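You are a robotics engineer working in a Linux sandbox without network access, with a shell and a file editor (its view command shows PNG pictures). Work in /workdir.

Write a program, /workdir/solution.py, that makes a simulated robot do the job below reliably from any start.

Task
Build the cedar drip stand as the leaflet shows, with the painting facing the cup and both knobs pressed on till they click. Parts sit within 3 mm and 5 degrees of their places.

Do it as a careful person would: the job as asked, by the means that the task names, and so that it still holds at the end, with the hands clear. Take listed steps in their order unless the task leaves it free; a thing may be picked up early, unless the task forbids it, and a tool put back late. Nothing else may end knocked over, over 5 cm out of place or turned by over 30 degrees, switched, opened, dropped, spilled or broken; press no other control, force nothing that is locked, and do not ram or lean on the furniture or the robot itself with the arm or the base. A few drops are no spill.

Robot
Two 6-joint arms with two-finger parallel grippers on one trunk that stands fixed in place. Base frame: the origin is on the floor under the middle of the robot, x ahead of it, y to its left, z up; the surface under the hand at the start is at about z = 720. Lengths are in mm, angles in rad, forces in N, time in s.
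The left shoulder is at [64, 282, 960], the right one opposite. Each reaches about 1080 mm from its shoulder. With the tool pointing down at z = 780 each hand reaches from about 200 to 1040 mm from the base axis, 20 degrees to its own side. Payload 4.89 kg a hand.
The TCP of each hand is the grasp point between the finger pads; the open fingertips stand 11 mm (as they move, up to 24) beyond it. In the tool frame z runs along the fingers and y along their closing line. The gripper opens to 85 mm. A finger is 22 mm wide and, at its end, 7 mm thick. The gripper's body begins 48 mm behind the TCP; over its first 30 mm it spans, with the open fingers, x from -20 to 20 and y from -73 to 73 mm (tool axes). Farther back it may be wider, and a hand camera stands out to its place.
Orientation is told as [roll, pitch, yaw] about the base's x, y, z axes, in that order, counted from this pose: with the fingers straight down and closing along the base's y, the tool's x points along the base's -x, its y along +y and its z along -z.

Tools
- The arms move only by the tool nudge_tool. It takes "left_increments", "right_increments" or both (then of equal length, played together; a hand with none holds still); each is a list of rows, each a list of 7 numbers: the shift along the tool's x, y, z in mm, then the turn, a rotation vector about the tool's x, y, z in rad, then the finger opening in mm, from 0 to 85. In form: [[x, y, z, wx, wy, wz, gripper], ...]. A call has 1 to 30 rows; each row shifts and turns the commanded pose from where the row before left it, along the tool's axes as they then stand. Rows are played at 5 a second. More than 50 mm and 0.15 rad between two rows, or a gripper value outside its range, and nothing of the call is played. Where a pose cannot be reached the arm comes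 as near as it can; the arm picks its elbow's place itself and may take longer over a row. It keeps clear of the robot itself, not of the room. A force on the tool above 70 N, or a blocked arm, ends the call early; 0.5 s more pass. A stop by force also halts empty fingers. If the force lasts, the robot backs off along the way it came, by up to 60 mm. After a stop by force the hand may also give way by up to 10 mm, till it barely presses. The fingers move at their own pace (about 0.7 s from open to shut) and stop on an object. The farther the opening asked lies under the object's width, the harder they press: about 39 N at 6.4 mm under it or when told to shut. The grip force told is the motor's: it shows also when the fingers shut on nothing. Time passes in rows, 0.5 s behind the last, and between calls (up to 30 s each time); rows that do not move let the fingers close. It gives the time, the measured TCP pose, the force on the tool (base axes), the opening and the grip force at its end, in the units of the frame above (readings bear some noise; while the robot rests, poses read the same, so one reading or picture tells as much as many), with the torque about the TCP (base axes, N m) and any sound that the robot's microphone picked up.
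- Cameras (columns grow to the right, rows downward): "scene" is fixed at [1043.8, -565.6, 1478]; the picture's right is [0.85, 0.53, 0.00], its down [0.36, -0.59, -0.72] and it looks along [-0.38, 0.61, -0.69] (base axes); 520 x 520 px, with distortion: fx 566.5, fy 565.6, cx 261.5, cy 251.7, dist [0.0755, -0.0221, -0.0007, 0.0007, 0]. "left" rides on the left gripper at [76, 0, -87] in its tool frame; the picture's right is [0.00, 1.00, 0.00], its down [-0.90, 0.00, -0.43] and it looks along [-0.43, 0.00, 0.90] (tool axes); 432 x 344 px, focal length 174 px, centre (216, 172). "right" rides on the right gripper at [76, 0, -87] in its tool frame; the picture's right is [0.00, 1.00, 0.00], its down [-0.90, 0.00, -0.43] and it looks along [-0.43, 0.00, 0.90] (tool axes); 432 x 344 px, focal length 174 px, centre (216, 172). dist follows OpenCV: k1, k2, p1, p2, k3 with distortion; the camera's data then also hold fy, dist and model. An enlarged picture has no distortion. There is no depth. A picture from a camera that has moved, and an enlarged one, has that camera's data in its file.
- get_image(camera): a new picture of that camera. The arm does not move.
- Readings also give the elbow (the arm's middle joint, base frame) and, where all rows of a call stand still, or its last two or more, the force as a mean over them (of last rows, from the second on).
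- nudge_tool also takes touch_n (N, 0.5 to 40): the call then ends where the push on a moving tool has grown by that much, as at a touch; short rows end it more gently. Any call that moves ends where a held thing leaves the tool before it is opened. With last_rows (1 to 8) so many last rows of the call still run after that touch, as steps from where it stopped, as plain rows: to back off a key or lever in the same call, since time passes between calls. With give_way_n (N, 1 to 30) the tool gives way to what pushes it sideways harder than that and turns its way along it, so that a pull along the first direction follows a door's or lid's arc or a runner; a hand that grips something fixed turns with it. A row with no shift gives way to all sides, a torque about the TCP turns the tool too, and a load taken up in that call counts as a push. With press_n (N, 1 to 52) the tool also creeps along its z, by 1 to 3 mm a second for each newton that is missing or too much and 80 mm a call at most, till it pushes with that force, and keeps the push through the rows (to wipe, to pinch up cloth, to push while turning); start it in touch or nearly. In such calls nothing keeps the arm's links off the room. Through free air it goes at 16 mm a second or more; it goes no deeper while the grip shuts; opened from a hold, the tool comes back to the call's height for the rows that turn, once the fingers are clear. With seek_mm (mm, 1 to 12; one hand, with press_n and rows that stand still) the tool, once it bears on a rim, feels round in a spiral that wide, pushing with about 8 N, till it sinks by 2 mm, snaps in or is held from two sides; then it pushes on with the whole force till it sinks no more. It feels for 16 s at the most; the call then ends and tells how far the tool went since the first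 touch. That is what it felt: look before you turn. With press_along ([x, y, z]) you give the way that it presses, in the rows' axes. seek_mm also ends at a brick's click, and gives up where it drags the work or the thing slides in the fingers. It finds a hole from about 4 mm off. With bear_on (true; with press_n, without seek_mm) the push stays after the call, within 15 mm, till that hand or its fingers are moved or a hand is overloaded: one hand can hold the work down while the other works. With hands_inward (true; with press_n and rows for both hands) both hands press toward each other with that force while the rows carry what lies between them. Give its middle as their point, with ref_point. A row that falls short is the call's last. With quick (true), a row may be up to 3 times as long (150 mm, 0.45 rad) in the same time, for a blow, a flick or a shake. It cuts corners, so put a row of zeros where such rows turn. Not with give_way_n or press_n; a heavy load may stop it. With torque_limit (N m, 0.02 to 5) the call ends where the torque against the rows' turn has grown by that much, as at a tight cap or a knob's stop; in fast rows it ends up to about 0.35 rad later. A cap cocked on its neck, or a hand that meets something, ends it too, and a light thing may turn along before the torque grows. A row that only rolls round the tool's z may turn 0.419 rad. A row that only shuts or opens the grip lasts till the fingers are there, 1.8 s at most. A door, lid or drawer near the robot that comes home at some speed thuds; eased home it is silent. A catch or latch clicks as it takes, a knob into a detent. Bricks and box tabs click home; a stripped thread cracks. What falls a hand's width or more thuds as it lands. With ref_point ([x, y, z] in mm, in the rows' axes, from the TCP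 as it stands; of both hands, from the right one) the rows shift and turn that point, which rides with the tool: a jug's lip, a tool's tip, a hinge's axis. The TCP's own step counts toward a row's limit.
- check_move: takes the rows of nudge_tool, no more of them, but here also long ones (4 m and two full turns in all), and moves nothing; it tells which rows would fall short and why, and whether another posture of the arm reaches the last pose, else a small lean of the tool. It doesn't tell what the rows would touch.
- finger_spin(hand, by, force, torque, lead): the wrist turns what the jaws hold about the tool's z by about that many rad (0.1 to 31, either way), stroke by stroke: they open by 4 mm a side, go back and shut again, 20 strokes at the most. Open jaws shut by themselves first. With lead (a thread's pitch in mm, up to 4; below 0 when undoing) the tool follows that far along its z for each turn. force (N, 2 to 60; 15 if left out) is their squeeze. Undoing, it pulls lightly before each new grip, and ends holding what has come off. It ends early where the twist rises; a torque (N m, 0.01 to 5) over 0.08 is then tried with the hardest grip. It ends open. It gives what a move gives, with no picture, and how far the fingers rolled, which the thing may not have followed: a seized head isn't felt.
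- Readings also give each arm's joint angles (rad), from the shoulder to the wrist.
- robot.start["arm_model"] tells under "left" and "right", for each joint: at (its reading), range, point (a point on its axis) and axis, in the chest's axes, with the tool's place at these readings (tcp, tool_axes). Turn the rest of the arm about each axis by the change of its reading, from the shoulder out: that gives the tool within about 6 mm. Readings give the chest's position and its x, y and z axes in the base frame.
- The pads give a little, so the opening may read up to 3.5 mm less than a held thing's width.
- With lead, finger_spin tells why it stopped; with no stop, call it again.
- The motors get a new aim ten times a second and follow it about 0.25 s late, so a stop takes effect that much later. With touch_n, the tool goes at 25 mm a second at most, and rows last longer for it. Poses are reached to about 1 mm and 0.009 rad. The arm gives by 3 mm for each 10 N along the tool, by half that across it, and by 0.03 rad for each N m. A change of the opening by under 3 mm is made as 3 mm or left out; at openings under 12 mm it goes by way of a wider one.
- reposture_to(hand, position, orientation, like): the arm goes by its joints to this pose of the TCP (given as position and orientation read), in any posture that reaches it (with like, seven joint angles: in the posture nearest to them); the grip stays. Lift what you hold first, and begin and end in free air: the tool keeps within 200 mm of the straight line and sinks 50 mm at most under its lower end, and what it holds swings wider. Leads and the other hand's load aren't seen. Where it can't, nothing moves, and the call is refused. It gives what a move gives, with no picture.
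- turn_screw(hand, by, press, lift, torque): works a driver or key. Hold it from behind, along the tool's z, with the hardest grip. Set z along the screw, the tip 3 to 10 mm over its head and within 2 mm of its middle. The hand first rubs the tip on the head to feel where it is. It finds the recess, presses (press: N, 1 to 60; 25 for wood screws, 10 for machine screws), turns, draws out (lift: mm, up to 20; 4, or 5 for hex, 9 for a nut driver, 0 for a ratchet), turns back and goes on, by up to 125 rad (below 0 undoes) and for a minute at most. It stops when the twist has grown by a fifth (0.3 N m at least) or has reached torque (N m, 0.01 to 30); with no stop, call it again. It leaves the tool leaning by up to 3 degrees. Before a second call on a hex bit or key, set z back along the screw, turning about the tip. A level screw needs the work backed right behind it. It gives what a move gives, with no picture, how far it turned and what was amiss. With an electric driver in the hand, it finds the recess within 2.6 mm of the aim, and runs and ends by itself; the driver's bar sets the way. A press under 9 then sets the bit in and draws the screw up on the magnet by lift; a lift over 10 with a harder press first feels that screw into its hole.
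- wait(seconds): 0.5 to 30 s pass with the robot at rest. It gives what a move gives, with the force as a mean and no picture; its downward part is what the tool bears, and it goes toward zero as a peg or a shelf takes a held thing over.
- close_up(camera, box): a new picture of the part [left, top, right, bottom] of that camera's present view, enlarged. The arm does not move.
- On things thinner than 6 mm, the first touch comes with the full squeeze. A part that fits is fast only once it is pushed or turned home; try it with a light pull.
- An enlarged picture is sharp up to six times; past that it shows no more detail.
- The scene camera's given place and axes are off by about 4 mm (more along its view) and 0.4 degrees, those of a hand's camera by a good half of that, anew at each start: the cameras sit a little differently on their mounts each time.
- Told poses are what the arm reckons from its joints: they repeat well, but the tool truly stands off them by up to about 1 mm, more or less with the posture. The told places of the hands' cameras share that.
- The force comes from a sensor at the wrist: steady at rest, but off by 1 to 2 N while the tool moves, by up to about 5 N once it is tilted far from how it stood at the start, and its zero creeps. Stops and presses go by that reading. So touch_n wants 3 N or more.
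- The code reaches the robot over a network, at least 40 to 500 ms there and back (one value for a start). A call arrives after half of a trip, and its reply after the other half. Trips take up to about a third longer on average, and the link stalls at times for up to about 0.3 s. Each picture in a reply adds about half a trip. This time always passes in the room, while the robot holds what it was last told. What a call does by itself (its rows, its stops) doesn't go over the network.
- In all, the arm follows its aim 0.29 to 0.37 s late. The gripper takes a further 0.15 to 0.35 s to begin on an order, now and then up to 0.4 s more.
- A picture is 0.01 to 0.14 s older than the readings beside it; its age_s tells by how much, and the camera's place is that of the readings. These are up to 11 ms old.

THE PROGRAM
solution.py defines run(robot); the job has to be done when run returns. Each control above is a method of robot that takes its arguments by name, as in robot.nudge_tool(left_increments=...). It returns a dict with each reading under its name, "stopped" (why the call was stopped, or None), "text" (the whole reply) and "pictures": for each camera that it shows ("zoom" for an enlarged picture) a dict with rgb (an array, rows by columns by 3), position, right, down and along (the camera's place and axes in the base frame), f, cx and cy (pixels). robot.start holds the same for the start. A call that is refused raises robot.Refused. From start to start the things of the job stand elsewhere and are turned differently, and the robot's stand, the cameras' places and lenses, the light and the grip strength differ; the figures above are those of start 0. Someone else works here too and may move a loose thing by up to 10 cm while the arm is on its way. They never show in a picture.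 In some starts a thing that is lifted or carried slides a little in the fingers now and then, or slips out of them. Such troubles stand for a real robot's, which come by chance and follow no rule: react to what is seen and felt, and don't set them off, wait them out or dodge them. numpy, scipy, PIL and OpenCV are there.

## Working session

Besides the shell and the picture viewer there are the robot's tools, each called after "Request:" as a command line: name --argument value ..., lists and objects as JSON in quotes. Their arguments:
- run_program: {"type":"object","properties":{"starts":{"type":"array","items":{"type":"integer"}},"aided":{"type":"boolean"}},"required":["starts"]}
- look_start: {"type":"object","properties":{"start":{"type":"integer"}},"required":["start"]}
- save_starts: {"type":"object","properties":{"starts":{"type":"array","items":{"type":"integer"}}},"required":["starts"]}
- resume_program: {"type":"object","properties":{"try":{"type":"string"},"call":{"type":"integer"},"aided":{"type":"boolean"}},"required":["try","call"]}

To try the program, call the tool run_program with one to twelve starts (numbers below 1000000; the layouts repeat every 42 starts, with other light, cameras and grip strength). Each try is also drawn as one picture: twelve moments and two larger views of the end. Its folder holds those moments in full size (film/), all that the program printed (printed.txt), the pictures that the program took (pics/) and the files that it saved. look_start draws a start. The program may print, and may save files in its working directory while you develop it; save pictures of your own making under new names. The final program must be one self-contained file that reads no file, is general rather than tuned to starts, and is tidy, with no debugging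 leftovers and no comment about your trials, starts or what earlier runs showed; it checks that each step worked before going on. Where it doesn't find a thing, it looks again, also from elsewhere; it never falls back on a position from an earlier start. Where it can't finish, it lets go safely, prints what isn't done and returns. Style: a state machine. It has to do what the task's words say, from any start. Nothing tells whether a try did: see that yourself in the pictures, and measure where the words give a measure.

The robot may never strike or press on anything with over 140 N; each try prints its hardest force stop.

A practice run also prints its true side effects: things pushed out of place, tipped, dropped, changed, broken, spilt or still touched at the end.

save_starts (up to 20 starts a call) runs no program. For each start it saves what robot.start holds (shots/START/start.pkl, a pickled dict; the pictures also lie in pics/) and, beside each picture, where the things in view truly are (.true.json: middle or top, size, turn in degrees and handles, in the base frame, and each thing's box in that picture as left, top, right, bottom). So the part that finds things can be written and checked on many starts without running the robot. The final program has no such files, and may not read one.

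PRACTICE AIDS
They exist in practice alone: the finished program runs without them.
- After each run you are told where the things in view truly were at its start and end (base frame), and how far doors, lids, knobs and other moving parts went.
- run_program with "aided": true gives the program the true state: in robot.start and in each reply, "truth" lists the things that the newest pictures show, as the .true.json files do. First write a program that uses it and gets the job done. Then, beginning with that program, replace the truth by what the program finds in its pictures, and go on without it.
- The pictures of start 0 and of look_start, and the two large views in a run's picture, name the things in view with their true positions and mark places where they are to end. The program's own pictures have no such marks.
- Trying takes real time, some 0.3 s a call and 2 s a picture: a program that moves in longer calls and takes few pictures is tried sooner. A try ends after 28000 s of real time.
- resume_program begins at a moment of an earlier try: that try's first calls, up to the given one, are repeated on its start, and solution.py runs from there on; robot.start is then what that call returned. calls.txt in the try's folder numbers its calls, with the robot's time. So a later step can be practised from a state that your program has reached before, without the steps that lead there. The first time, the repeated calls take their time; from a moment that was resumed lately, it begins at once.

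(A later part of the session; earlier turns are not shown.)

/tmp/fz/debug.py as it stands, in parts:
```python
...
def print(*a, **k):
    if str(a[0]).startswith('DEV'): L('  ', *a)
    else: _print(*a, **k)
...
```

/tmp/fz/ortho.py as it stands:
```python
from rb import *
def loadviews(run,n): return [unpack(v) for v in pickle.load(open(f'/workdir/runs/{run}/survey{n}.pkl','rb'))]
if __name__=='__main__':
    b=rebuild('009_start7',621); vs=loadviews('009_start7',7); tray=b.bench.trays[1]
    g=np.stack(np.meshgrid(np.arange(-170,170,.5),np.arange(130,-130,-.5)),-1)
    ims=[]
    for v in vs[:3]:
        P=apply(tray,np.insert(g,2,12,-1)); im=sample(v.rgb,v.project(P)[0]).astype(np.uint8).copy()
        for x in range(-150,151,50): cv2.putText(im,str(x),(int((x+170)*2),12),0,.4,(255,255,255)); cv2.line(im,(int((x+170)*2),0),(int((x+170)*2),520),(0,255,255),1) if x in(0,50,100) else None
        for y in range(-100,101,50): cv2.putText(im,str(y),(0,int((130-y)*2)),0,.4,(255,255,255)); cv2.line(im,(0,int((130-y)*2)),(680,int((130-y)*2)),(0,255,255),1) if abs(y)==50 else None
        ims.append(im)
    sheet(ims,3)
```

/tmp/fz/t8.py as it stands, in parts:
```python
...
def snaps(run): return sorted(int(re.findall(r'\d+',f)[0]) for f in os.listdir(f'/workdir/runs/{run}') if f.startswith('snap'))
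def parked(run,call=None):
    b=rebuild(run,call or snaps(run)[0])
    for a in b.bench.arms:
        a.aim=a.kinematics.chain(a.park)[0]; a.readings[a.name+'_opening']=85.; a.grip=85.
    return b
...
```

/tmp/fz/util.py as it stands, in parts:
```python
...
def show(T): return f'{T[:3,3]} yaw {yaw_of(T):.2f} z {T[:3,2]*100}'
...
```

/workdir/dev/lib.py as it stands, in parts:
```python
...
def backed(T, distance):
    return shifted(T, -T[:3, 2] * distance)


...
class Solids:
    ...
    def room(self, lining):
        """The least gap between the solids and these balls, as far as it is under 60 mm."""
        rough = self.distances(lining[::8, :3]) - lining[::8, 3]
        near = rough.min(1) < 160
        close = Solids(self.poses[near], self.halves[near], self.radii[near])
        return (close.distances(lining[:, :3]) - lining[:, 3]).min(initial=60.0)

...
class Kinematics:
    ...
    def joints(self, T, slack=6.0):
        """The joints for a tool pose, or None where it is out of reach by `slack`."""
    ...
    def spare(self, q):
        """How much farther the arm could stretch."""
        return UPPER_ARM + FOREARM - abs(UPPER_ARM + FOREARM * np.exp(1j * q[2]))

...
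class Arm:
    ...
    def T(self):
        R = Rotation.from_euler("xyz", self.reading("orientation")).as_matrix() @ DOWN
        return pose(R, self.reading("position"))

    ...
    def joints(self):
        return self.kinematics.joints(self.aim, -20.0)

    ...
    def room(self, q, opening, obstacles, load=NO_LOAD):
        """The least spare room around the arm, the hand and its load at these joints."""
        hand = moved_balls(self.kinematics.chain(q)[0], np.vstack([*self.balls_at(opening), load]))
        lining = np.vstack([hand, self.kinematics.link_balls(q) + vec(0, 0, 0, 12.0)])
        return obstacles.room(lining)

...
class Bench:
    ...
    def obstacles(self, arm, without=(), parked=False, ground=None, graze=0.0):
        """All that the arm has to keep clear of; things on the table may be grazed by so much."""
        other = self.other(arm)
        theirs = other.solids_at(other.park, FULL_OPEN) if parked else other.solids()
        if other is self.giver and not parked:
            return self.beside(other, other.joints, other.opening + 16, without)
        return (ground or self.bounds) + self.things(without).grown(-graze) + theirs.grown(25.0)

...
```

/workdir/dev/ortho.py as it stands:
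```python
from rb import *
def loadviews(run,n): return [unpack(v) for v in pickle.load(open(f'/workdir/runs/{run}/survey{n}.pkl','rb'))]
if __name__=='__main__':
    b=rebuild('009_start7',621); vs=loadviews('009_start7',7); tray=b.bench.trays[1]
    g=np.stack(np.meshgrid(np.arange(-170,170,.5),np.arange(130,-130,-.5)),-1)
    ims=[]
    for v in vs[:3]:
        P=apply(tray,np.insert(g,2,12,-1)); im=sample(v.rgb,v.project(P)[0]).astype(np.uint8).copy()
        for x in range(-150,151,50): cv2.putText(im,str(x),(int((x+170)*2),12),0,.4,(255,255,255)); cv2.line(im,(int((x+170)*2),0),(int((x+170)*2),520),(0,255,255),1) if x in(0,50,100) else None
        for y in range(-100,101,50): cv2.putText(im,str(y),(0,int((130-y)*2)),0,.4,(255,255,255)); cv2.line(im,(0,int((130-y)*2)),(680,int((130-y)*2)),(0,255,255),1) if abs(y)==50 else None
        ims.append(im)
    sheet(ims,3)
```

```bash
cd /workdir; cat src/40_arm.py
```

```text
# ---------------------------------------------------------------- the arms

UPPER_ARM, FOREARM, WRIST_SIDE, WRIST_LINK, TOOL_LENGTH = 425.0, 392.0, 134.0, 100.0, 242.0
FULL_OPEN = 85.0
NO_LOAD = np.zeros((0, 4))
PALM = Solids.box((-20, 20), (-38, 38), (-110, -48))


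def fingertip(opening):
    """How far the fingertips stand beyond the TCP."""
    return np.interp(opening, (0, 25, 40, 62, 72, 85), (24.4, 24.4, 22.9, 19.0, 16.0, 11.4))


def bar(a, b, half_width):
    """A link of the fingers between two points of the tool's y-z plane."""
    along = pose(frame(b - a, np.cross(b - a, EX)), a)
    return Solids.box((-half_width, half_width), (-6, 6), (-5, np.linalg.norm(b - a) + 5), along)


def finger_solids(opening):
    """The pads, and the parallel links that carry them."""
    tip, y = fingertip(opening), opening / 2
    swing = np.degrees(np.arcsin((y - 5.4) / 57.2))
    link, inner, outer = about(EX, -swing) @ vec(0, 0, 57.2), vec(0, 12.7, -76.6), vec(0, 30.6, -83.1)
    knuckle = outer + about(EX, 40.5 - swing) @ vec(0, 31.5, -3.8)
    pads = (Solids.box((-11, 11), (y, y + 7), (tip - 38, tip))
            + Solids.box((-8, 8), (y + 7, y + 13), (tip - 38, tip - 6)))
    links = (bar(inner, inner + link, 19.5) + bar(outer, knuckle, 14) + bar(knuckle, outer + link, 14)
             + Solids.box((-14, 14), (y + 3, y + 26), (tip - 56, tip - 38)))
    return pads + pads.placed(at(0, 0, 0, 180)), links + links.placed(at(0, 0, 0, 180))


def hand_solids(mount):
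    """The hand's rigid parts: palm, body, the camera on its stalk and the box opposite."""
    return (PALM + Solids.cylinder(42, (-200, -104))
            + Solids.box((-55, -27), (-15, 15), (-123, -85))
            + Solids.box((-14, 14), (-14, 14), (-28, 0), mount)
            + Solids.box((36, 72), (-8, 8), (-128, -100)))


class Kinematics:
    """One arm, elbow up and wrist down. Joints: swing, shoulder, elbow, pitch, lean, roll."""

    def __init__(self, foot):
        self.foot = np.asarray(foot, float)
        self.side = -np.sign(self.foot[1])

    def joints(self, T, slack=6.0):
        """The joints for a tool pose, or None where it is out of reach by `slack`."""
        z = T[:3, 2]
        wrist = T[:3, 3] - TOOL_LENGTH * z - self.foot
        spread = np.hypot(wrist[0], wrist[1])
        if spread < 2 * WRIST_SIDE or z[2] > 0.05:
            return None
        swing = np.arctan2(wrist[1], wrist[0]) - np.arcsin(self.side * WRIST_SIDE / spread)
        ahead, across = vec(np.cos(swing), np.sin(swing), 0), vec(-np.sin(swing), np.cos(swing), 0)
        lean, pitch = np.arcsin(np.clip(z @ across, -1, 1)), np.arctan2(z @ ahead, -z[2])
        link = np.cos(pitch) * ahead + np.sin(pitch) * EZ
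        roll = np.arctan2(T[:3, 1] @ link, -T[:3, 0] @ link)
        r, h = wrist @ ahead - WRIST_LINK * np.cos(pitch), wrist[2] - WRIST_LINK * np.sin(pitch)
        span = np.hypot(r, h)
        if not 200 < span < UPPER_ARM + FOREARM - slack or not 0.004 * slack - 1 < self.side * lean < 1.3:
            return None
        if abs(roll) > 3.05 - 0.01 * slack or not -1.3 < pitch < 1.5:
            return None
        elbow = np.arccos(np.clip((span ** 2 - UPPER_ARM ** 2 - FOREARM ** 2) / (2 * UPPER_ARM * FOREARM), -1, 1))
        shoulder = np.arctan2(h, r) + np.arctan2(FOREARM * np.sin(elbow), UPPER_ARM + FOREARM * np.cos(elbow))
        return vec(swing, shoulder, elbow, pitch, lean, roll)

    def spare(self, q):
        """How much farther the arm could stretch."""
        return UPPER_ARM + FOREARM - abs(UPPER_ARM + FOREARM * np.exp(1j * q[2]))

    def chain(self, q):
        """The tool's pose and the arm's links as (start, end, radius)."""
        swing, shoulder, elbow, pitch, lean, roll = q
        ahead, across = vec(np.cos(swing), np.sin(swing), 0), vec(-np.sin(swing), np.cos(swing), 0)
        inward = self.side * across

        def slope(angle):
            return np.cos(angle) * ahead + np.sin(angle) * EZ

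        bend = self.foot + UPPER_ARM * slope(shoulder)
        end = bend + FOREARM * slope(shoulder - elbow)
        knuckle, link = end + WRIST_SIDE * inward, slope(pitch)
        wrist = knuckle + WRIST_LINK * link
        z = np.cos(lean) * slope(pitch - np.pi / 2) + np.sin(lean) * across
        x = -np.cos(roll) * link - np.sin(roll) * np.cross(z, link)
        tool = pose(np.column_stack([x, np.cross(z, x), z]), wrist + TOOL_LENGTH * z)
        links = [(self.foot + 138 * inward, bend + 138 * inward, 62), (bend, end, 50),
                 (end - 20 * inward, knuckle, 48), (knuckle - 25 * link, wrist, 46),
                 (wrist - 25 * z, wrist + 50 * z, 46)]
        return tool, links

    def link_balls(self, q):
        return np.array([[*(a + (b - a) * t), r] for a, b, r in self.chain(q)[1]
                         for t in np.linspace(0, 1, int(np.linalg.norm(b - a) / 40) + 2)])

    def link_solids(self, q):
        solids = Solids()
        for a, b, r in self.chain(q)[1]:
            along = pose(frame(b - a, vec(0.3, 0.5, 0.8)), a)
            solids += Solids.cylinder(r, (-0.7 * r, np.linalg.norm(b - a) + 0.7 * r), along)
        return solids


def make_pads():
    """The open finger pads in the tool's frame, by which a hand's camera is set right."""
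    s = Shape("any", 1.0, 0.65)
    for k in (1, -1):
        s.line((11, k * 44.0, -23), (11, k * 44.0, 5), EX, k * EY)
        s.line((11, k * 49.1, -23), (11, k * 49.1, 5), EX, -k * EY)
        s.line((-10.8, k * 42.5, -23), (-10.8, k * 42.5, 5), -k * EY, EX)
        s.line((-6, k * 42.5, 11.0), (6, k * 42.5, 11.0), -k * EY, -EZ, 0.5)
        s.line((11, k * 44.5, -26.45), (11, k * 48.7, -26.45), EX, EZ, 0.3)
        s.line((9.8, k * 44.5, 9.4), (9.8, k * 48.7, 9.4), EX, -EZ, 0.3)
    s.solid(Solids.box((-11, 11), (-42, 42), (-20, 11)), screen=False)
    return s


PADS = make_pads()


class Arm:
    """One arm with its hand and camera: what it was told, what it reads and what it holds."""

    def __init__(self, robot, name, readings):
        self.robot, self.name, self.readings = robot, name, readings
        foot = vec(*readings["chest position"]) + readings["arm_model"][name]["point"][0]
        self.kinematics = Kinematics(foot)
        self.aim, self.grip = self.T, FULL_OPEN
        picture = robot.start["pictures"][name]
        self.mount = inv(self.T) @ View(picture).T
        self.focal, self.centre = picture["f"], vec(picture["cx"], picture["cy"])
        self.size = vec(*picture["rgb"].shape[1::-1])
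        self.body = hand_solids(self.mount)
        self.body_balls = balls(self.body, 14)
        self.finger_balls = {}
        self.tint, self.calibrated, self.heard_click = np.zeros(2), False, False
        self.park = self.kinematics.joints(pose(DOWN, (450, 1.25 * foot[1], 1190)))

    def reading(self, key):
        return self.readings[f"{self.name}_{key}"]

    @property
    def T(self):
        R = Rotation.from_euler("xyz", self.reading("orientation")).as_matrix() @ DOWN
        return pose(R, self.reading("position"))

    @property
    def opening(self):
        return self.reading("opening")

    @property
    def grips(self):
        """Whether something keeps the fingers from shutting as far as they were told."""
        return self.opening > self.grip + 2.5

    def note(self, reply):
        self.readings.update(reply)
        self.heard_click |= any(sound in str(reply.get("heard")) for sound in ("snap", "click"))
        return reply

    @property
    def joints(self):
        return self.kinematics.joints(self.aim, -20.0)

    def balls_at(self, opening):
        """Balls that line the pads, and the rest of the hand, with the room that each should keep."""
        key = round(opening)
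        if key not in self.finger_balls:
            pads, links = finger_solids(key)
            self.finger_balls[key] = (balls(pads, 3.5) + vec(0, 0, 0, 1.5),
                                      np.vstack([balls(links, 7), self.body_balls]) + vec(0, 0, 0, 3.5))
        return self.finger_balls[key]

    def room(self, q, opening, obstacles, load=NO_LOAD):
        """The least spare room around the arm, the hand and its load at these joints."""
        hand = moved_balls(self.kinematics.chain(q)[0], np.vstack([*self.balls_at(opening), load]))
        lining = np.vstack([hand, self.kinematics.link_balls(q) + vec(0, 0, 0, 12.0)])
        return obstacles.room(lining)

    def ease(self, poses, opening, obstacles, load=NO_LOAD):
        """A cost for taking these poses: infinite where one is out of reach or collides."""
        joints = list(itertools.takewhile(np.any, (self.kinematics.joints(T, 10.0) for T in poses)))
        if len(joints) < len(poses) or np.ptp([q[5] for q in joints]) > 2:
            return np.inf
        room = 10.0
        for q in joints:
            room = min(room, self.room(q, opening, obstacles, load))
            if room < 0:
                return np.inf
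        return (10.0 - room) / 12 + max(40 - min(map(self.kinematics.spare, joints)), 0) / 80

    def hand(self, opening):
        return sum(finger_solids(opening), self.body)

    def solids_at(self, q, opening):
        return self.hand(opening).placed(self.kinematics.chain(q)[0]) + self.kinematics.link_solids(q)

    def solids(self, own_view=False):
        """The arm as it stands; for its own camera, only what lies before the lens."""
        if not own_view:
            return self.solids_at(self.joints, self.opening)
        return sum(finger_solids(self.opening), PALM).placed(self.T)

    def play(self, poses, grip=None, step=45.0, angle=0.13, **options):
        """Move through the poses in straight lines; returns the last reply."""
        self.grip = self.grip if grip is None else float(np.clip(grip, 0, FULL_OPEN))
        track = [self.aim]
        for goal in poses:
            start = track[-1]
            distance, degrees = gap(start, goal)
            n = int(np.ceil(max(distance / step, rad(degrees) / angle, 1e-9)))
            track += [blend(start, goal, (i + 1) / n) for i in range(n)]
        for first in range(0, len(track) - 1, 30):
            piece = track[first:first + 31]
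            steps = [inv(a) @ b for a, b in zip(piece, piece[1:])]
            rows = [[*map(float, s[:3, 3]), *map(float, turn_of(s[:3, :3])), self.grip] for s in steps]
            reply = self.note(self.robot.nudge_tool(**{f"{self.name}_increments": rows}, **options))
            self.aim = piece[-1]
            if reply["stopped"]:
                between = [blend(a, b, t) for a, b in zip(piece, piece[1:]) for t in np.linspace(0, 1, 11)]
                self.aim = min(between, key=lambda T: np.dot(gap(T, self.T), (1, 2)))
                break
        distance, degrees = gap(self.aim, self.T)
        if {"press_n", "give_way_n"} & set(options) or distance > 12 or degrees > 4:
            self.aim = self.T
        elif not options:
            self.aim = blend(self.aim, self.T, 0.3)
        return reply

    def reach(self, T, tolerance=0.3):
        """Come to the pose closely, trying again where the joints' steps leave an error."""
        self.play([T])
        for _ in range(5):
            error = T[:3, 3] - self.T[:3, 3]
            if np.hypot(error[0], error[1]) < tolerance:
                break
            self.play([pose(T[:3, :3] @ turn(RANDOM.normal(size=3) * 0.001), self.aim[:3, 3] + 0.6 * error)])

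    def set_fingers(self, opening):
        return self.play([self.aim], opening)

    def sees(self, point):
        """Whether the point lies well within the camera's picture."""
        local = apply(inv(self.T @ self.mount), point)
        return (abs(local[:2]) * self.focal < 0.45 * self.size * local[2]).all()

    def window(self, points, border):
        """The box of the camera's picture that holds the points."""
        local = apply(inv(self.T @ self.mount), points)
        pixels = self.centre + self.focal * local[:, :2] / np.maximum(local[:, 2:], 20)
        return enclosing_box(pixels, self.size, border * self.focal / max(np.median(local[:, 2]), 50))

    def picture(self, points=None, border=8.0):
        """A picture of the whole view, or one enlarged around the points."""
        if points is None:
            picture = self.robot.get_image(camera=self.name)["pictures"][self.name]
        else:
            picture = self.robot.close_up(camera=self.name, box=self.window(points, border))["pictures"]["zoom"]
        view = View(picture, self.tint)
        view.T, view.screens = self.T @ self.mount, self.solids(own_view=True)
        return view

    def calibrate(self):
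        """Find where the camera truly sits, from the open fingers that it sees."""
        views = [self.picture(apply(self.T, list(itertools.product((-11, 11), (42 * k, 50 * k), (-26, 12)))), 7)
                 for k in (1, -1)]
        for view in views:
            view.T, view.screens = self.mount, Solids()
        found = fit(PADS, np.eye(4), views, 5.0, 0.3, pivot=self.mount[:3, 3], tries=4000)
        self.calibrated = found.good
        if self.calibrated:
            self.mount = inv(found.T) @ self.mount


def enclosing_box(pixels, size, border):
    """A box of the picture's proportions around the pixels, for six times at the most."""
    low, high = np.clip(pixels.min(0) - border, 0, size), np.clip(pixels.max(0) + border, 0, size)
    half = size / 2 * np.clip(((high - low) / size).max(), 1 / 6, 1)
    middle = np.clip((low + high) / 2, half, size - half)
    return [round(float(x), 1) for x in (*(middle - half), *(middle + half))]
```

```bash
cd /workdir; cat src/10_geometry.py src/20_shapes.py
```

```text
"""Builds the cedar drip stand: base, posts, panel, cup, top board, knobs, sock.

Every part is found by fitting its shape to the edges in the pictures. Grasps and
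paths are picked with a model of the arms and of what stands on the table. A state
machine takes the leaflet's steps in order and checks each one before the next.
Poses are 4x4 matrices in the robot's base frame; lengths are in mm.
"""
import contextlib
import itertools

import cv2
import numpy as np
from scipy import ndimage
from scipy.sparse import csgraph
from scipy.spatial.transform import Rotation

EX, EY, EZ = np.eye(3)
DOWN = np.diag([-1.0, 1.0, -1.0])
HANDS = ("left", "right")
RANDOM = np.random.default_rng(0)
rad = np.radians


class Setback(Exception):
    """A step did not go as it should; the state machine decides what follows."""


# ---------------------------------------------------------------- poses

def vec(*values):
    return np.array(values, float)


def unit(v):
    return v / np.maximum(np.linalg.norm(v, axis=-1, keepdims=True), 1e-9)


def turn(rotvec):
    return cv2.Rodrigues(np.asarray(rotvec, float))[0]


def turn_of(R):
    return Rotation.from_matrix(R).as_rotvec()


def about(axis, degrees):
    return turn(axis * rad(degrees))


def pose(R=None, p=(0, 0, 0)):
    T = np.eye(4)
    if R is not None:
        T[:3, :3] = R
    T[:3, 3] = p
    return T


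def at(x, y, z, yaw=0.0):
    return pose(about(EZ, yaw), (x, y, z))


def inv(T):
    return pose(T[:3, :3].T, -T[:3, :3].T @ T[:3, 3])


def apply(T, points):
    return np.asarray(points, float) @ T[:3, :3].T + T[:3, 3]


def shifted(T, by):
    return pose(T[:3, :3], T[:3, 3] + by)


def raised(T, height):
    return shifted(T, EZ * height)


def backed(T, distance):
    return shifted(T, -T[:3, 2] * distance)


def turned_about(point, R):
    return pose(R, point - R @ point)


def frame(z, y):
    """The rotation with this z axis whose y axis is nearest to the given one."""
    z = unit(np.asarray(z, float))
    x = unit(np.cross(y, z))
    return np.column_stack([x, np.cross(z, x), z])


def blend(A, B, share):
    R = A[:3, :3] @ turn(share * turn_of(A[:3, :3].T @ B[:3, :3]))
    return pose(R, A[:3, 3] + share * (B[:3, 3] - A[:3, 3]))


def gap(A, B):
    """Distance in mm and angle in degrees between two poses."""
    angle = np.linalg.norm(turn_of(A[:3, :3].T @ B[:3, :3]))
    return np.linalg.norm(A[:3, 3] - B[:3, 3]), np.degrees(angle)


def yaw_of(T):
    return np.degrees(np.arctan2(T[1, 0], T[0, 0]))


def tilt_of(T):
    return np.degrees(np.arccos(np.clip(T[2, 2], -1, 1)))


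def wrap(degrees):
    return (degrees + 180.0) % 360.0 - 180.0


class Solids:
    """Boxes with rounded edges; a cylinder is a box that is rounded all round."""

    def __init__(self, poses=(), halves=(), radii=()):
        self.poses = np.array(poses, float).reshape(-1, 4, 4)
        self.halves = np.array(halves, float).reshape(-1, 3)
        self.radii = np.array(radii, float).reshape(-1)

    @staticmethod
    def box(x, y, z, T=np.eye(4), radius=0.0):
        low, high = np.array([x, y, z], float).T
        return Solids([T @ pose(p=(low + high) / 2)], [abs(high - low) / 2], [radius])

    @staticmethod
    def cylinder(radius, z, T=np.eye(4)):
        return Solids.box((-radius, radius), (-radius, radius), z, T, radius)

    def __add__(self, other):
        return Solids(np.concatenate([self.poses, other.poses]),
                      np.concatenate([self.halves, other.halves]),
                      np.concatenate([self.radii, other.radii]))

    def placed(self, T):
        return Solids(T @ self.poses, self.halves, self.radii)

    def local(self, points):
        offsets = np.einsum("bi,bij->bj", self.poses[:, :3, 3], self.poses[:, :3, :3])
        return points @ self.poses[:, :3, :3] - offsets[:, None]

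    def grown(self, by):
        return Solids(self.poses, self.halves + by, self.radii + by * (self.radii > 0))

    def distances(self, points):
        """Signed distances from each solid (rows) to each point (columns)."""
        d = abs(self.local(points)) - self.halves[:, None]
        r = self.radii[:, None]
        u, v, w = d[..., 0] + r, d[..., 1] + r, d[..., 2]
        side = np.sqrt(np.maximum(u, 0) ** 2 + np.maximum(v, 0) ** 2) + np.minimum(np.maximum(u, v), 0) - r
        return np.sqrt(np.maximum(side, 0) ** 2 + np.maximum(w, 0) ** 2) + np.minimum(np.maximum(side, w), 0)

    def room(self, lining):
        """The least gap between the solids and these balls, as far as it is under 60 mm."""
        rough = self.distances(lining[::8, :3]) - lining[::8, 3]
        near = rough.min(1) < 160
        close = Solids(self.poses[near], self.halves[near], self.radii[near])
        return (close.distances(lining[:, :3]) - lining[:, 3]).min(initial=60.0)

    def hide(self, eye, points, grow=0.0):
        """Which of the points the solids hide from the eye."""
        return (self.hits(eye, points, grow) < 1).any(0)

    def hits(self, eye, points, grow=0.0):
        """After what share of the way from the eye to each point (columns) each solid (rows) is met."""
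        start = self.local(eye[None])
        way = self.local(points) - start
        way[abs(way) < 1e-6] = 1e-6
        half = np.maximum(self.halves + grow, 0.05)[:, None]
        a, b = (-half - start) / way, (half - start) / way
        enter, leave = np.minimum(a, b).max(2), np.maximum(a, b).min(2)
        round_ = self.radii > 0
        if round_.any():
            s, w = start[round_, :, :2], way[round_, :, :2]
            ww, sw = (w * w).sum(2), (s * w).sum(2)
            room = sw * sw - ww * ((s * s).sum(2) - half[round_, :, 0] ** 2)
            root = np.sqrt(np.maximum(room, 0))
            enter[round_] = np.maximum(enter[round_], (-sw - root) / ww)
            leave[round_] = np.minimum(leave[round_], (-sw + root) / ww)
        return np.where((enter < leave) & (leave > 0), enter, np.inf)


def balls(solids, size):
    """Balls (x, y, z, radius) of about this radius that line the solids."""
    found = []
    for T, half, radius in zip(solids.poses, solids.halves, solids.radii):
        r = min(size, half.min())
        ticks = [np.linspace(r - h, h - r, int(np.ceil(2 * (h - r) / (1.6 * size))) + 1) for h in half]
        grid = np.array(list(itertools.product(*ticks)))
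        grid = grid[(abs(grid) > half - r - 1e-6).any(1)]
        if radius:
            spread = np.maximum(np.hypot(grid[:, 0], grid[:, 1]), 1e-6)
            grid[:, :2] *= (abs(grid[:, :2]).max(1) / spread)[:, None]
        found.append(np.column_stack([apply(T, grid), np.full(len(grid), r)]))
    return np.concatenate(found)


def moved_balls(T, B):
    return np.column_stack([apply(T, B[:, :3]), B[:, 3]])


# ---------------------------------------------------------------- shapes

class Shape:
    """A thing's edges, for the pictures, and its solids, for occlusion and clearance.

    An edge sample holds a point, its tangent, the normal of the face that it borders
    and the direction from the edge into that face. At least the share `least` of the
    samples has to show in a picture for the thing to count as seen.
    """

    def __init__(self, material, step, least=0.42):
        self.material, self.step, self.least = material, step, least
        self.samples = np.zeros((0, 4, 3))
        self.lathes, self.hoops = [], []
        self.solids = Solids()
        self.screens = Solids()

    def add(self, points, tangents, normals, inwards):
        parts = np.broadcast_arrays(points, tangents, normals, inwards)
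        self.samples = np.concatenate([self.samples, np.stack(parts, 1)])

    def line(self, a, b, normal, inward, step=None):
        a, b = np.asarray(a, float), np.asarray(b, float)
        n = max(2, int(np.linalg.norm(b - a) / (step or self.step)))
        self.add(a + np.outer((np.arange(n) + 0.7) / (n + 0.4), b - a), unit(b - a), normal, inward)

    def face(self, corners, normal, hole=False, step=None, end_step=None):
        corners = np.asarray(corners, float)
        for a, b in zip(corners, np.roll(corners, -1, 0)):
            inward = unit(np.cross(normal, b - a))
            if (inward @ (corners.mean(0) - a) < 0) != hole:
                inward = -inward
            self.line(a, b, normal, inward, end_step if end_step and a[2] == b[2] else step)

    def rectangle(self, x, y, z, normal=EZ, **options):
        corners = [(x[0], y[0], z), (x[1], y[0], z), (x[1], y[1], z), (x[0], y[1], z)]
        self.face(corners, normal, **options)

    def block(self, x, y, z, bevel=0.0, without=(), solid=True, **options):
        """A box; `without` names faces to leave out, as (axis, side)."""
        spans = np.array([x, y, z], float) + vec(bevel, -bevel)
        for axis, side in itertools.product(range(3), range(2)):
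            if (axis, side) not in without:
                corners = np.full((4, 3), spans[axis, side])
                corners[:, (axis + 1) % 3] = spans[(axis + 1) % 3, [0, 1, 1, 0]]
                corners[:, (axis + 2) % 3] = spans[(axis + 2) % 3, [0, 0, 1, 1]]
                self.face(corners, np.eye(3)[axis] * (2 * side - 1), **options)
        if solid:
            self.solid(Solids.box(x, y, z))

    def circle(self, radius, z, normal, inward, T=np.eye(4), step=None):
        """A circle about T's z axis; normal and inward are given as (radial, axial)."""
        n = max(12, int(2 * np.pi * radius / (step or self.step)))
        angles = np.arange(n) * 2 * np.pi / n
        out = np.column_stack([np.cos(angles), np.sin(angles), np.zeros(n)]) @ T[:3, :3].T
        axis = T[:3, 2]
        self.add(T[:3, 3] + radius * out + z * axis, np.cross(axis, out),
                 unit(normal[0] * out + normal[1] * axis), unit(inward[0] * out + inward[1] * axis))

    def lathe(self, profile, T=np.eye(4), step=None):
        """A turned surface, from (radius, z) points that run upward; it shows its contour."""
        profile = np.asarray(profile, float)
        rows = []
        for a, b in zip(profile, profile[1:]):
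            n = max(1, int(round(np.linalg.norm(b - a) / (step or self.step))))
            along = unit(b - a)
            rows += [[*(a + (b - a) * (i + 0.5) / n), along[1], -along[0]] for i in range(n)]
        self.lathes.append((T, np.array(rows)))

    def solid(self, solids, screen=True):
        self.solids += solids
        if screen:
            self.screens += solids

    def join(self, other, T):
        """Add another shape's edges and solids, placed at T."""
        samples = other.samples @ T[:3, :3].T
        samples[:, 0] += T[:3, 3]
        self.samples = np.concatenate([self.samples, samples])
        self.lathes += [(T @ own, rows) for own, rows in other.lathes]
        self.solids += other.solids.placed(T)
        self.screens += other.screens.placed(T)

    def contours(self, eye):
        found = []
        for T, rows in self.lathes:
            e = apply(inv(T), eye)
            r, z, nr, nz = rows.T
            cosine = (nr * r + nz * (z - e[2])) / (nr * np.hypot(e[0], e[1]) + 1e-9)
            keep = abs(cosine) < 0.98
            for side in (1, -1):
                angle = np.arctan2(e[1], e[0]) + side * np.arccos(cosine[keep])
                out = np.column_stack([np.cos(angle), np.sin(angle), 0 * angle])
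                points = out * r[keep, None] + np.outer(z[keep], EZ)
                normals = out * nr[keep, None] + np.outer(nz[keep], EZ)
                sight = unit(e - points)
                rest = np.stack([np.cross(sight, normals), sight, -normals], 1) @ T[:3, :3].T
                found.append(np.concatenate([apply(T, points)[:, None], rest], 1))
        for radius, z, thickness in self.hoops:
            out = np.array([(np.cos(angle), np.sin(angle), 0) for angle in np.arange(0, 2 * np.pi, self.step / radius)])
            tangents, sight = np.cross(EZ, out), unit(eye - radius * out - z * EZ)
            side = unit(np.cross(tangents, sight)) * np.sign(eye[2] - z)
            found.append(np.stack([radius * out + z * EZ + thickness * side, tangents, sight, -side], 1))
        return found

    def outline(self, eye):
        """The edge samples that can be seen from the eye, given in the shape's own frame."""
        samples = np.concatenate([self.samples] + self.contours(eye))
        samples = samples[(unit(eye - samples[:, 0]) * samples[:, 2]).sum(1) > 0.07]
        return samples[~self.screens.hide(eye, samples[:, 0] + 0.3 * samples[:, 3], -0.8)]


POST_X, POST_Y, CUP_Y = 62.0, 20.0, -24.0
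BASE_HEIGHT, RING_HEIGHT, RING_RADIUS = 20.0, 4.0, 31.0
POST_LENGTH, TENON_LENGTH, PIN_LENGTH = 160.0, 18.5, 27.0
TOP_THICKNESS, SOCK_HOLE_RADIUS = 14.0, 33.0
PANEL_HEIGHT, CUP_HEIGHT, SOCK_DEPTH = 120.0, 58.0, 78.0
KNOB_HEIGHT, BALL_RADIUS = 32.0, 11.7
TABLE, TRAY_HEIGHT, HOLDER_HEIGHT = 720.0, 8.0, 90.0
HANDLE = pose(frame(-EY, EZ), (0, 0, 6.8))
SHEET = pose(about(EY, -30.0))


def make_base():
    """Origin in the middle of the top face; the mortises lie toward +y, the back."""
    s = Shape("cedar", 4.0)
    s.block((-85, 85), (-70, 70), (-BASE_HEIGHT, 0), without=[(2, 0)])
    for x in (-POST_X, POST_X):
        s.rectangle((x - 7.4, x + 7.4), (POST_Y - 12.4, POST_Y + 12.4), 0, hole=True, step=1.5)
    ring = at(0, CUP_Y, 0)
    s.circle(RING_RADIUS, RING_HEIGHT, (0, 1), (-1, 0), ring)
    s.circle(RING_RADIUS - 4.4, RING_HEIGHT, (0, 1), (1, 0), ring)
    s.solid(Solids.cylinder(RING_RADIUS, (0, RING_HEIGHT), ring), screen=False)
    return s


def make_post():
    """Origin in the middle of the lower shoulder, z up to the pin, the groove toward +x."""
    s = Shape("cedar", 5.0)
    body, tip = (0, POST_LENGTH), POST_LENGTH + PIN_LENGTH
    s.block((-12, 6), (-20, 20), body, bevel=0.3, end_step=1.5, without=[(0, 1)])
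    s.block((6, 12), (-20, -4), body, bevel=0.3, end_step=1.5, without=[(0, 0)])
    s.block((6, 12), (4, 20), body, bevel=0.3, end_step=1.5, without=[(0, 0)])
    s.block((-7, 7), (-12, 12), (1.7 - TENON_LENGTH, 0), step=1.2, without=[(2, 1), (2, 0)], solid=False)
    s.rectangle((-5.3, 5.3), (-10.3, 10.3), -TENON_LENGTH, -EZ, step=1.5)
    s.solid(Solids.box((-7, 7), (-12, 12), (-TENON_LENGTH, 0)))
    s.lathe([(5, POST_LENGTH), (5, tip - 1.7)], step=1.2)
    s.circle(3.3, tip, (0, 1), (-1, 0), step=1.2)
    s.circle(5, tip - 1.7, (1, 1), (-1, 1), step=1.2)
    s.solid(Solids.cylinder(5, (POST_LENGTH, tip)))
    return s


def make_panel():
    """Origin in the middle of the lower edge; the painting, leaves within a border, faces -y."""
    s = Shape("any", 3.0, 0.55)
    s.block((-55, 55), (-3, 3), (0, PANEL_HEIGHT), bevel=0.15)
    for inset in (3.8, 5.3):
        x, low, high = 55 - inset, inset, PANEL_HEIGHT - inset
        s.face([(-x, -3, low), (x, -3, low), (x, -3, high), (-x, -3, high)], -EY, step=6.0)
    leaf = [(13, 0, 0), (5, 0, 5.2), (-5, 0, 5.2), (-13, 0, 0), (-5, 0, -5.2), (5, 0, -5.2)]
    for x, z, slope in ((-35.4, 52.4, 96), (-12.4, 61, 97), (10.6, 77.4, 101), (31.7, 96, 96),
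                        (-22.7, 26.7, 136), (2.5, 33.4, 135), (24.4, 49.7, 136)):
        s.face(apply(pose(about(EY, -slope), (x, -3, z)), leaf), -EY, step=4.0)
    return s


def make_cup():
    """Origin in the middle of the foot."""
    s = Shape("any", 2.0, 0.65)
    s.lathe([(24.9, 3.5), (27.6, CUP_HEIGHT - 2)])
    s.circle(28.4, CUP_HEIGHT, (0.5, 1), (-1, 0))
    s.circle(25.1, CUP_HEIGHT, (0, 1), (1, 0))
    s.circle(24.7, 2.3, (1, -0.05), (0, 1))
    s.solid(Solids.cylinder(26, (0, CUP_HEIGHT / 2)) + Solids.cylinder(28, (CUP_HEIGHT / 2, CUP_HEIGHT)), False)
    return s


def make_top():
    """Origin in the middle of the underside; the pin holes lie toward +y."""
    s = Shape("cedar", 4.0)
    z, r = (0, TOP_THICKNESS), SOCK_HOLE_RADIUS
    s.block((-85, 85), (-70, 70), z, solid=False)
    for level, up in zip(z, (-1, 1)):
        s.circle(r - 0.1, level, (0, up), (1, 0), at(0, CUP_Y, 0), 3.0)
        for x in (-POST_X, POST_X):
            s.circle(5.2, level, (0, up), (1, 0), at(x, POST_Y, 0), 1.0)
    s.solid(Solids.box((-85, -r), (-70, 70), z) + Solids.box((r, 85), (-70, 70), z)
            + Solids.box((-r, r), (CUP_Y + r, 70), z) + Solids.box((-r, r), (-70, CUP_Y - r), z))
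    return s


def make_knob():
    """Origin in the mouth of the bore, z toward the ball."""
    s = Shape("dim", 1.0, 0.58)
    angles = rad(np.arange(-25, 90, 5.0))
    s.lathe([(10.9, 0), (10.9, 14)])
    s.lathe(np.column_stack([BALL_RADIUS * np.cos(angles), KNOB_HEIGHT + BALL_RADIUS * (np.sin(angles) - 1)]))
    s.circle(10.9, 0, (1, 0), (0, 1))
    s.circle(10.9, 0, (0, -1), (-1, 0))
    s.circle(4.9, 0, (0, -1), (1, 0))
    s.circle(10.9, 14, (1, 0), (0, -1), step=1.5)
    s.solid(Solids.cylinder(12, (0, KNOB_HEIGHT)), screen=False)
    s.screens += Solids.cylinder(11, (0, 25))
    return s


def make_sock():
    """Origin under the middle of the ring, the handle toward -y."""
    s = Shape("any", 2.0, 0.5)
    s.hoops.append((34.5, 3.3, 3.3))
    s.lathe([(8, -75), (13.4, -65), (17.4, -55), (29, -4)], step=3.0)
    s.lathe([(7, 51), (7, 85)], HANDLE, 0.8)
    s.circle(6, 88.3, (1, 0), (0, -1), HANDLE, 1.0)
    s.solid(Solids.cylinder(38, (0, 6)) + Solids.cylinder(7, (46, 88), HANDLE) + Solids.cylinder(28, (-26, 0))
            + Solids.cylinder(22, (-52, -26)) + Solids.cylinder(15, (-SOCK_DEPTH, -52)), screen=False)
    s.screens += Solids.cylinder(37, (1, 4.2)) + Solids.cylinder(23, (-28, 1)) + Solids.cylinder(17, (-55, -28))
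    return s


def make_tray():
    """Origin in the middle of the top face; the lip is at the -x end."""
    s = Shape("grey", 8.0, 0.35)
    s.block((-155, 155), (-120, 120), (-TRAY_HEIGHT, 0), without=[(2, 0), (0, 0)])
    s.block((-155, -147), (-120, 120), (0, 22), without=[(2, 0)])
    return s


def make_leaflet():
    """Origin in the middle of the sheet's foot; it faces +x and leans back on its prop."""
    s = Shape("any", 8.0)
    s.face(apply(SHEET, [(0, -210, 0), (0, 210, 0), (0, 210, 302), (0, -210, 302)]), SHEET[:3, 0])
    s.solid(Solids.box((-4, 5), (-210, 210), (0, 304), SHEET))
    s.solid(Solids.box((-195, -70), (-210, 210), (0, 130)), screen=False)
    return s


def make_bowl():
    """The white collecting cup, which is only to be kept clear of."""
    s = Shape("any", 4.0, 0.55)
    s.circle(50, 50, (0, 1), (-1, 0))
    s.solid(Solids.cylinder(52, (0, 50)))
    return s


BASE, POST, PANEL, CUP = make_base(), make_post(), make_panel(), make_cup()
TOP, KNOB, SOCK = make_top(), make_knob(), make_sock()
TRAY, LEAFLET, BOWL = make_tray(), make_leaflet(), make_bowl()
```

```bash
cd /workdir; cat dev/debug.py; cat mk.sh build.sh; cat dev/t8.py dev/vf.py dev/st.sh dev/lg.sh dev/ed.py
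```

```text
# ======================================================= development wrapper
import pickle, time, os, traceback, sys
np.set_printoptions(suppress=True, precision=2, linewidth=200)
DEV = dict(n=0, calls=0, log=open('log.txt', 'w'), fits=0)
import builtins
def L(*a): builtins.print(*a, file=DEV['log'], flush=True)
_print = builtins.print
def print(*a, **k):
    if str(a[0]).startswith('DEV'): L('  ', *a)
    else: _print(*a, **k)
def _show(T): return 'None' if T is None else f'{T[:3,3].round(1)} yaw {yaw_of(T):.1f} z {T[:3,2].round(3)}'
def _pack(v): return dict(rgb=v.rgb.astype(np.uint8), T=v.T.copy(), f=v.f, centre=v.centre, screens=(v.screens.poses, v.screens.halves, v.screens.radii), tint=getattr(v, 'tint', (0, 0)))
_balance = View.balance
def balance(self, tint):
    self.tint = np.add(getattr(self, 'tint', (0, 0)), tint); _balance(self, tint)
View.balance = balance
_sfit = Subject.fit
def sfit(self, views, shift, angle, pivot, starts=None):
    t = time.process_time(); f = _sfit(self, views, shift, angle, pivot, starts); DEV['fits'] += 1
    name = next((k for k, v in KINDS.items() if v.shape is self.shape), 'stand')
    d = inv(self.T) @ f.T
    L(f'   fit#{DEV["fits"]} {name} views {len(views)} share {f.share:.2f} n {f.count} moved {apply(d, pivot) - pivot} {np.degrees(turn_of(d[:3,:3]))} {time.process_time()-t:.1f}s')
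    sh = self.shape
    pickle.dump(dict(name=name, views=[_pack(v) for v in views], T=self.T, found=f.T, share=f.share, shift=shift, angle=angle, pivot=pivot, starts=starts,
                     screens=(self.screens.poses, self.screens.halves, self.screens.radii),
                     shape=None if name != 'stand' else (sh.samples, sh.lathes, (sh.solids.poses, sh.solids.halves, sh.solids.radii), (sh.screens.poses, sh.screens.halves, sh.screens.radii))),
                open(f'fit{DEV["fits"]:03d}.pkl', 'wb'))
    return f
Subject.fit = sfit
_survey = Lookout.survey
def survey(self, *a, **k):
    _survey(self, *a, **k); DEV['n'] += 1
    pickle.dump([_pack(v) for v in self.overview], open(f'survey{DEV["n"]}.pkl', 'wb'))
Lookout.survey = survey
_misfit = Builder.misfit
def misfit(self, part, views, proud=0.0):
    o, f = _misfit(self, part, views, proud); L(f'   DEV misfit {part.name} {o:.2f} {f.share:.2f}', (inv(part.T) @ f.T)[:3, 3].round(1)); return o, f
Builder.misfit = misfit
_glide = Builder.glide
def glide(self, *a, **k):
    out = _glide(self, *a, **k)
    if self.hold is not None: L(f'   DEV short {self.short:.1f}')
    return out
Builder.glide = glide
class Spy:
    def __init__(s, r): s.r = r; s.start = r.start; s.Refused = r.Refused
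    def __getattr__(s, k):
        def call(**kw):
            DEV['calls'] += 1; out = getattr(s.r, k)(**kw)
            if k not in ('close_up', 'get_image'):
                h = 'left' if 'left_increments' in kw else 'right'; rows = kw.get(h + '_increments', [])
                opts = {a: b for a, b in kw.items() if 'incr' not in a and 'along' not in a}
                extra = {a: b for a, b in out.items() if 'sound' in a or 'hear' in a}
                L(f'  {DEV["calls"]} t={out.get("clock")} {k[:5]} {h[0]} n={len(rows)} {opts or ""} p={np.array(out[h+"_position"])} F={np.array(out[h+"_ft_force"])} o={out[h+"_opening"]} {(out["stopped"] or "")[:110]} {extra or ""}')
                tail = [l for l in out['text'].split('\n') if 'short' in l or 'could not' in l]
                if tail: L('      TEXT', tail)
            return out
        return call
def _snapshot(b):
    be = b.bench; S = lambda s: (s.poses, s.halves, s.radii)
    return dict(parts=[(p.T, p.done, p.seat) for p in be.parts], names=[p.name for p in be.parts], fixtures=S(be.fixtures), bounds=S(be.bounds), middle=be.middle, top=S(be.table), trays=be.trays, bare=be.bare_wood, site=be.site,
                arms=[(a.mount, a.tint, a.aim, a.grip, a.calibrated) for a in be.arms], table=b.lookout.table, start={k: v for k, v in be.arms[0].robot.start.items() if k != 'truth'}, calls=DEV['calls'])
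def _restore(b, s):
    be = b.bench
    be.parts[:] = [p for p in be.parts if p.name in s.get('names', [p.name])]
    for p, (T, done, seat) in zip(be.parts, s['parts']): p.T, p.done, p.seat = T, done, seat
    be.fixtures, be.bounds, be.middle, be.trays, be.bare_wood, be.site = Solids(*s['fixtures']), Solids(*s['bounds']), s['middle'], s['trays'], s['bare'], s['site']
    b.lookout.table = s['table']; be.table = Solids(*s['top']) if 'top' in s else Solids.box((-365, 415), (-540, 560), (-40, 0), be.middle); b.plan = Plan(be.arms[0], None, None, 0, False)
    for a, v in zip(be.arms, s['arms']): a.mount, a.tint, a.aim, a.grip, a.calibrated = v
def _wrap(name):
    f = getattr(Builder, name)
    def g(self):
        L(f'== {name} [{self.part.name if self.part else ""}] call {DEV["calls"]} cpu {time.process_time():.0f}')
        if name == 'next_step':
            pickle.dump(_snapshot(self), open(f'snap{DEV["calls"]}.pkl', 'wb'))
            if STOP_AFTER and any(p.done and p.name == STOP_AFTER for p in self.bench.parts): return None
        try: out = f(self)
        except Setback as e: L('!! SETBACK', e); raise
        if name == 'start':
            for p in self.bench.parts: L('   ', p.name, _show(p.T))
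            L('    site', _show(self.bench.site))
        if name == 'locate': L('    at', _show(self.part.T))
        if name == 'choose_way' and self.trick: L('    plan trick', self.trick[0].name, _show(self.trick[1].entry[1]) + f' opening {self.trick[1].opening:.1f} grasp {self.trick[1].grasp.T[:3,3].round()}' if len(self.trick) == 2 else _show(self.trick[2]))
        elif name in ('choose_way', 'hold_out', 'lift') and self.plan and self.plan.grasp and (name != 'lift' or self.trick):
            p = self.plan; L(f'    plan {p.arm.name} cost {p.cost:.2f} final {p.final} mating {p.mating} grasp {p.grasp.T[:3,3].round()} z {p.grasp.T[:3,2].round(2)} x {p.grasp.T[:3,0].round(2)} goal {_show(p.goal)}')
        return out
    setattr(Builder, name, g)
for _n in STATES: 
    if hasattr(Builder, _n): _wrap(_n)
def run(robot):
    spy = Spy(robot)
    if RESUME:
        t = next((t['centre'] for t in robot.get_image(camera='scene').get('truth') or [] if t['name'] == 'cedar stand base'), [0, 0]); s = min((pickle.load(open(f, 'rb')) for f in RESUME.split()), key=lambda s: np.linalg.norm(s['parts'][0][0][:2, 3] - t[:2])); now = dict(robot.start); spy.start = s['start']; DEV['calls'] = s['calls']
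        b = Builder(spy); b.bench.arms[0].note(robot.wait(seconds=0.5)); DEV['calls'] += 2; _restore(b, s); b.start, real = b.next_step, b.start
    else: b = Builder(spy)
    try: b.run()
    except Exception: L(traceback.format_exc()); print(traceback.format_exc()[-600:])
    L('END calls', DEV['calls'], 'cpu', time.process_time())
#!/bin/bash
# usage: mk.sh [STOP_AFTER] [RESUME]
cd /workdir; ./build.sh
{ cat dev/lib.py; echo; echo "STOP_AFTER='$1'; RESUME='$2'"; echo "STATES='start next_step locate choose_way grasp slide scoop lift hold_out carry set_down align insert release press check recover give_up inspect finish'.split()"; cat dev/debug.py; } > solution.py
python -m py_compile solution.py && python -m pyflakes dev/lib.py 2>/dev/null; true
#!/bin/bash
cd /workdir; cat src/*.py > dev/lib.py
from ortho import *
import time,os,re
def snaps(run): return sorted(int(re.findall(r'\d+',f)[0]) for f in os.listdir(f'/workdir/runs/{run}') if f.startswith('snap'))
def parked(run,call=None):
    b=rebuild(run,call or snaps(run)[0])
    for a in b.bench.arms:
        a.aim=a.kinematics.chain(a.park)[0]; a.readings[a.name+'_opening']=85.; a.grip=85.
    return b
if __name__=='__main__':
    b=parked('018_start7'); be=b.bench
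    for p in be.parts: print(p.name,show(p.T))
    for site in be.sites():
        t=time.time(); print(show(site)[:40],round(be.rehearse(site,8),2),round(time.time()-t,1))
from util import *
import sys
def unpack(d):
    T=d['T']; v=View(dict(along=T[:3,2],down=T[:3,1],position=T[:3,3],f=d['f'],cx=d['centre'][0],cy=d['centre'][1],rgb=d['rgb']),d['tint'])
    v.screens=Solids(*d['screens']); return v
def loadfit(run,n):
    d=pickle.load(open(glob.glob(f'/workdir/runs/{run}*/fit{n:03d}.pkl')[0],'rb'))
    d['views']=[unpack(v) for v in d['views']]; d['screens']=Solids(*d['screens'])
    if d['name']=='stand':
        s=Shape('cedar',4.); s.samples,s.lathes=d['shape'][:2]; s.solids=Solids(*d['shape'][2]); s.screens=Solids(*d['shape'][3]); d['shape']=s
    else: d['shape']=KINDS[d['name']].shape
    return d
if __name__=='__main__':
    ims=[]
    for n in map(int,sys.argv[2:]):
        d=loadfit(sys.argv[1],n)
        for v in d['views']:
            im=overlay(v,[(d['shape'],d['found'])],1,d['screens']); cv2.putText(im,f"{n} {d['share']:.2f}",(4,14),0,.5,(255,255,255)); ims.append(cv2.resize(im,(int(im.shape[1]*400/im.shape[0]),400),interpolation=cv2.INTER_AREA))
    sheet(ims,min(len(ims),4))
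#!/bin/bash
grep "^==\|SETBACK\|HARNESS\|TRUE painted\|    at\|plan\|ABAND" /workdir/runs/$1/log.txt | grep -v "^== next_step\|^== locate\|^== recover" | cut -c1-${2:-190}
#!/bin/bash
# lg.sh RUN FROM TO : brief log
sed -n "/$2/,/$3/p" /workdir/runs/$1/log.txt | sed 's/ stopped in row \([0-9]*\).*/ STOP\1/; s/  */ /g' | cut -c1-${W:-130}
def sub(path, a, b, n=1):
    s = open(path).read()
    assert s.count(a) >= 1, (path, a)
    assert n == 0 or s.count(a) == n, (path, a, s.count(a))
    open(path, 'w').write(s.replace(a, b))
G, S, V, A, P, B, K, U = ['/workdir/src/' + f for f in '10_geometry.py 20_shapes.py 30_vision.py 40_arm.py 50_parts.py 60_bench.py 70_lookout.py 80_builder.py'.split()]
```

```bash
cd /workdir/dev; ./st.sh 036_start35 | head -30; ls ../runs/036_start35 | head -40; sed -n '/== grasp/,/SETBACK/p' ../runs/036_start35/log.txt | head -20 | cut -c1-200
```

```text
== start [] call 0 cpu 1
    at [843.6 -22.5 740.4] yaw 101.4 z [-0. -0.  1.]
== choose_way [base] call 54 cpu 138
    plan right cost 0.34 final True mating False grasp [  0. -24.  20.] z [ 0.  0. -1.] x [ 1. -0.  0.] goal [814.6 -28.3 740. ] yaw -169.8 z [0. 0. 1.]
== grasp [base] call 54 cpu 138
!! SETBACK the fingers do not shut on it as they should
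    at [906.7 -21.  739.9] yaw 100.7 z [0.01 0.   1.  ]
== choose_way [base] call 85 cpu 171
!! SETBACK no grasp is found for it
    at [906.5 -20.7 740.4] yaw 100.8 z [ 0. -0.  1.]
== choose_way [base] call 107 cpu 185
!! SETBACK no grasp is found for it
    at [906.8 -20.5 740.2] yaw 100.8 z [ 0. -0.  1.]
== choose_way [base] call 128 cpu 198
!! SETBACK no grasp is found for it
    at [907.  -21.4 740.6] yaw 100.7 z [0. 0. 1.]
== choose_way [base] call 149 cpu 210
!! SETBACK no grasp is found for it
    at [906.9 -21.3 740.8] yaw 100.7 z [0.01 0.   1.  ]
== choose_way [base] call 170 cpu 224
!! SETBACK no grasp is found for it
    at [905.6 -21.  739.9] yaw 100.7 z [0. 0. 1.]
== choose_way [base] call 189 cpu 244
!! SETBACK no grasp is found for it
    at [906.5 -20.7 739.6] yaw 100.7 z [0.01 0.   1.  ]
== choose_way [base] call 211 cpu 258
!! SETBACK no grasp is found for it
    at [906.4 -20.9 740.2] yaw 100.7 z [ 0. -0.  1.]
== choose_way [base] call 233 cpu 273
!! SETBACK no grasp is found for it
calls.txt
film
film.png
fit001.pkl
fit002.pkl
fit003.pkl
fit004.pkl
fit005.pkl
fit006.pkl
fit007.pkl
fit008.pkl
fit009.pkl
fit010.pkl
fit011.pkl
fit012.pkl
fit013.pkl
fit014.pkl
fit015.pkl
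fit016.pkl
fit017.pkl
fit018.pkl
fit019.pkl
fit020.pkl
fit021.pkl
fit022.pkl
fit023.pkl
fit024.pkl
fit025.pkl
fit026.pkl
fit027.pkl
fit028.pkl
log.txt
pics
printed.txt
snap103.pkl
snap124.pkl
snap145.pkl
snap166.pkl
snap185.pkl
snap207.pkl
== grasp [base] call 54 cpu 138
  55 t=198.5 nudge r n=1  p=[767.2  63.7 903.2] F=[0.2 1.5 0. ] o=72.4  
  56 t=205.3 nudge r n=30  p=[845.7  -0.2 827.9] F=[ 0.9  0.  -0.2] o=72.4  
  57 t=207.6 nudge r n=8  p=[866.8 -17.7 815.7] F=[ 0.6 -0.1  0.3] o=72.4  
   fit#8 base views 1 share 0.98 n 314 moved [-0.37 -0.27 -0.62] [0.09 0.23 0.03] 0.0s
  59 t=213.9 nudge r n=26 {'touch_n': 3.0} p=[866.8 -17.7 759.4] F=[ 0.8 -0.4  0.7] o=72.4 stopped in row 26 (right hand): the force on the tool changed by as much as was asked; the commanded pose now
  60 t=214.8 nudge r n=1  p=[867.  -17.9 762.5] F=[ 1.1 -0.6 -0.2] o=72.4  
  61 t=216.3 nudge r n=1  p=[867.  -17.5 763.7] F=[ 1.2 -0.9  2.6] o=53.6  
!! SETBACK the fingers do not shut on it as they should
```

```bash
cd /workdir/dev; cat > /tmp/a.py <<'E'
from t8 import *
for run in ('036_start34','036_start35'):
    print(run, snaps(run))
    b=parked(run,snaps(run)[2]); be=b.bench; base=be.base
    print(show(base.T), 'site', show(be.site), 'mid', show(be.middle))
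    picks=list(be.picks(base,base.T)); print('picks',[(a.name,round(g.cost,1),round(c,2)) for a,g,c in picks])
    for a in be.arms:
        for g in base.kind.grasps:
            G=base.T@g.T
            print(a.name, round(g.cost,1), [None if q is None else (round(a.kinematics.spare(q)), round(a.room(q,g.opening,be.obstacles(a,[base],True)),1)) for q in [a.kinematics.joints(T,0) for T in (G,backed(G,55))]])
E
PYTHONPATH=. python /tmp/a.py
```

```text
Traceback (most recent call last):
  File "/tmp/a.py", line 1, in <module>
    from t8 import *
  File "/workdir/dev/t8.py", line 1, in <module>
    from ortho import *
  File "/workdir/dev/ortho.py", line 1, in <module>
    from rb import *
  File "/workdir/dev/rb.py", line 2, in <module>
    from vf import *
  File "/workdir/dev/vf.py", line 1, in <module>
    from util import *
  File "/workdir/dev/util.py", line 1, in <module>
    import pickle,numpy as np,cv2,glob,json
ModuleNotFoundError: No module named 'cv2'
```

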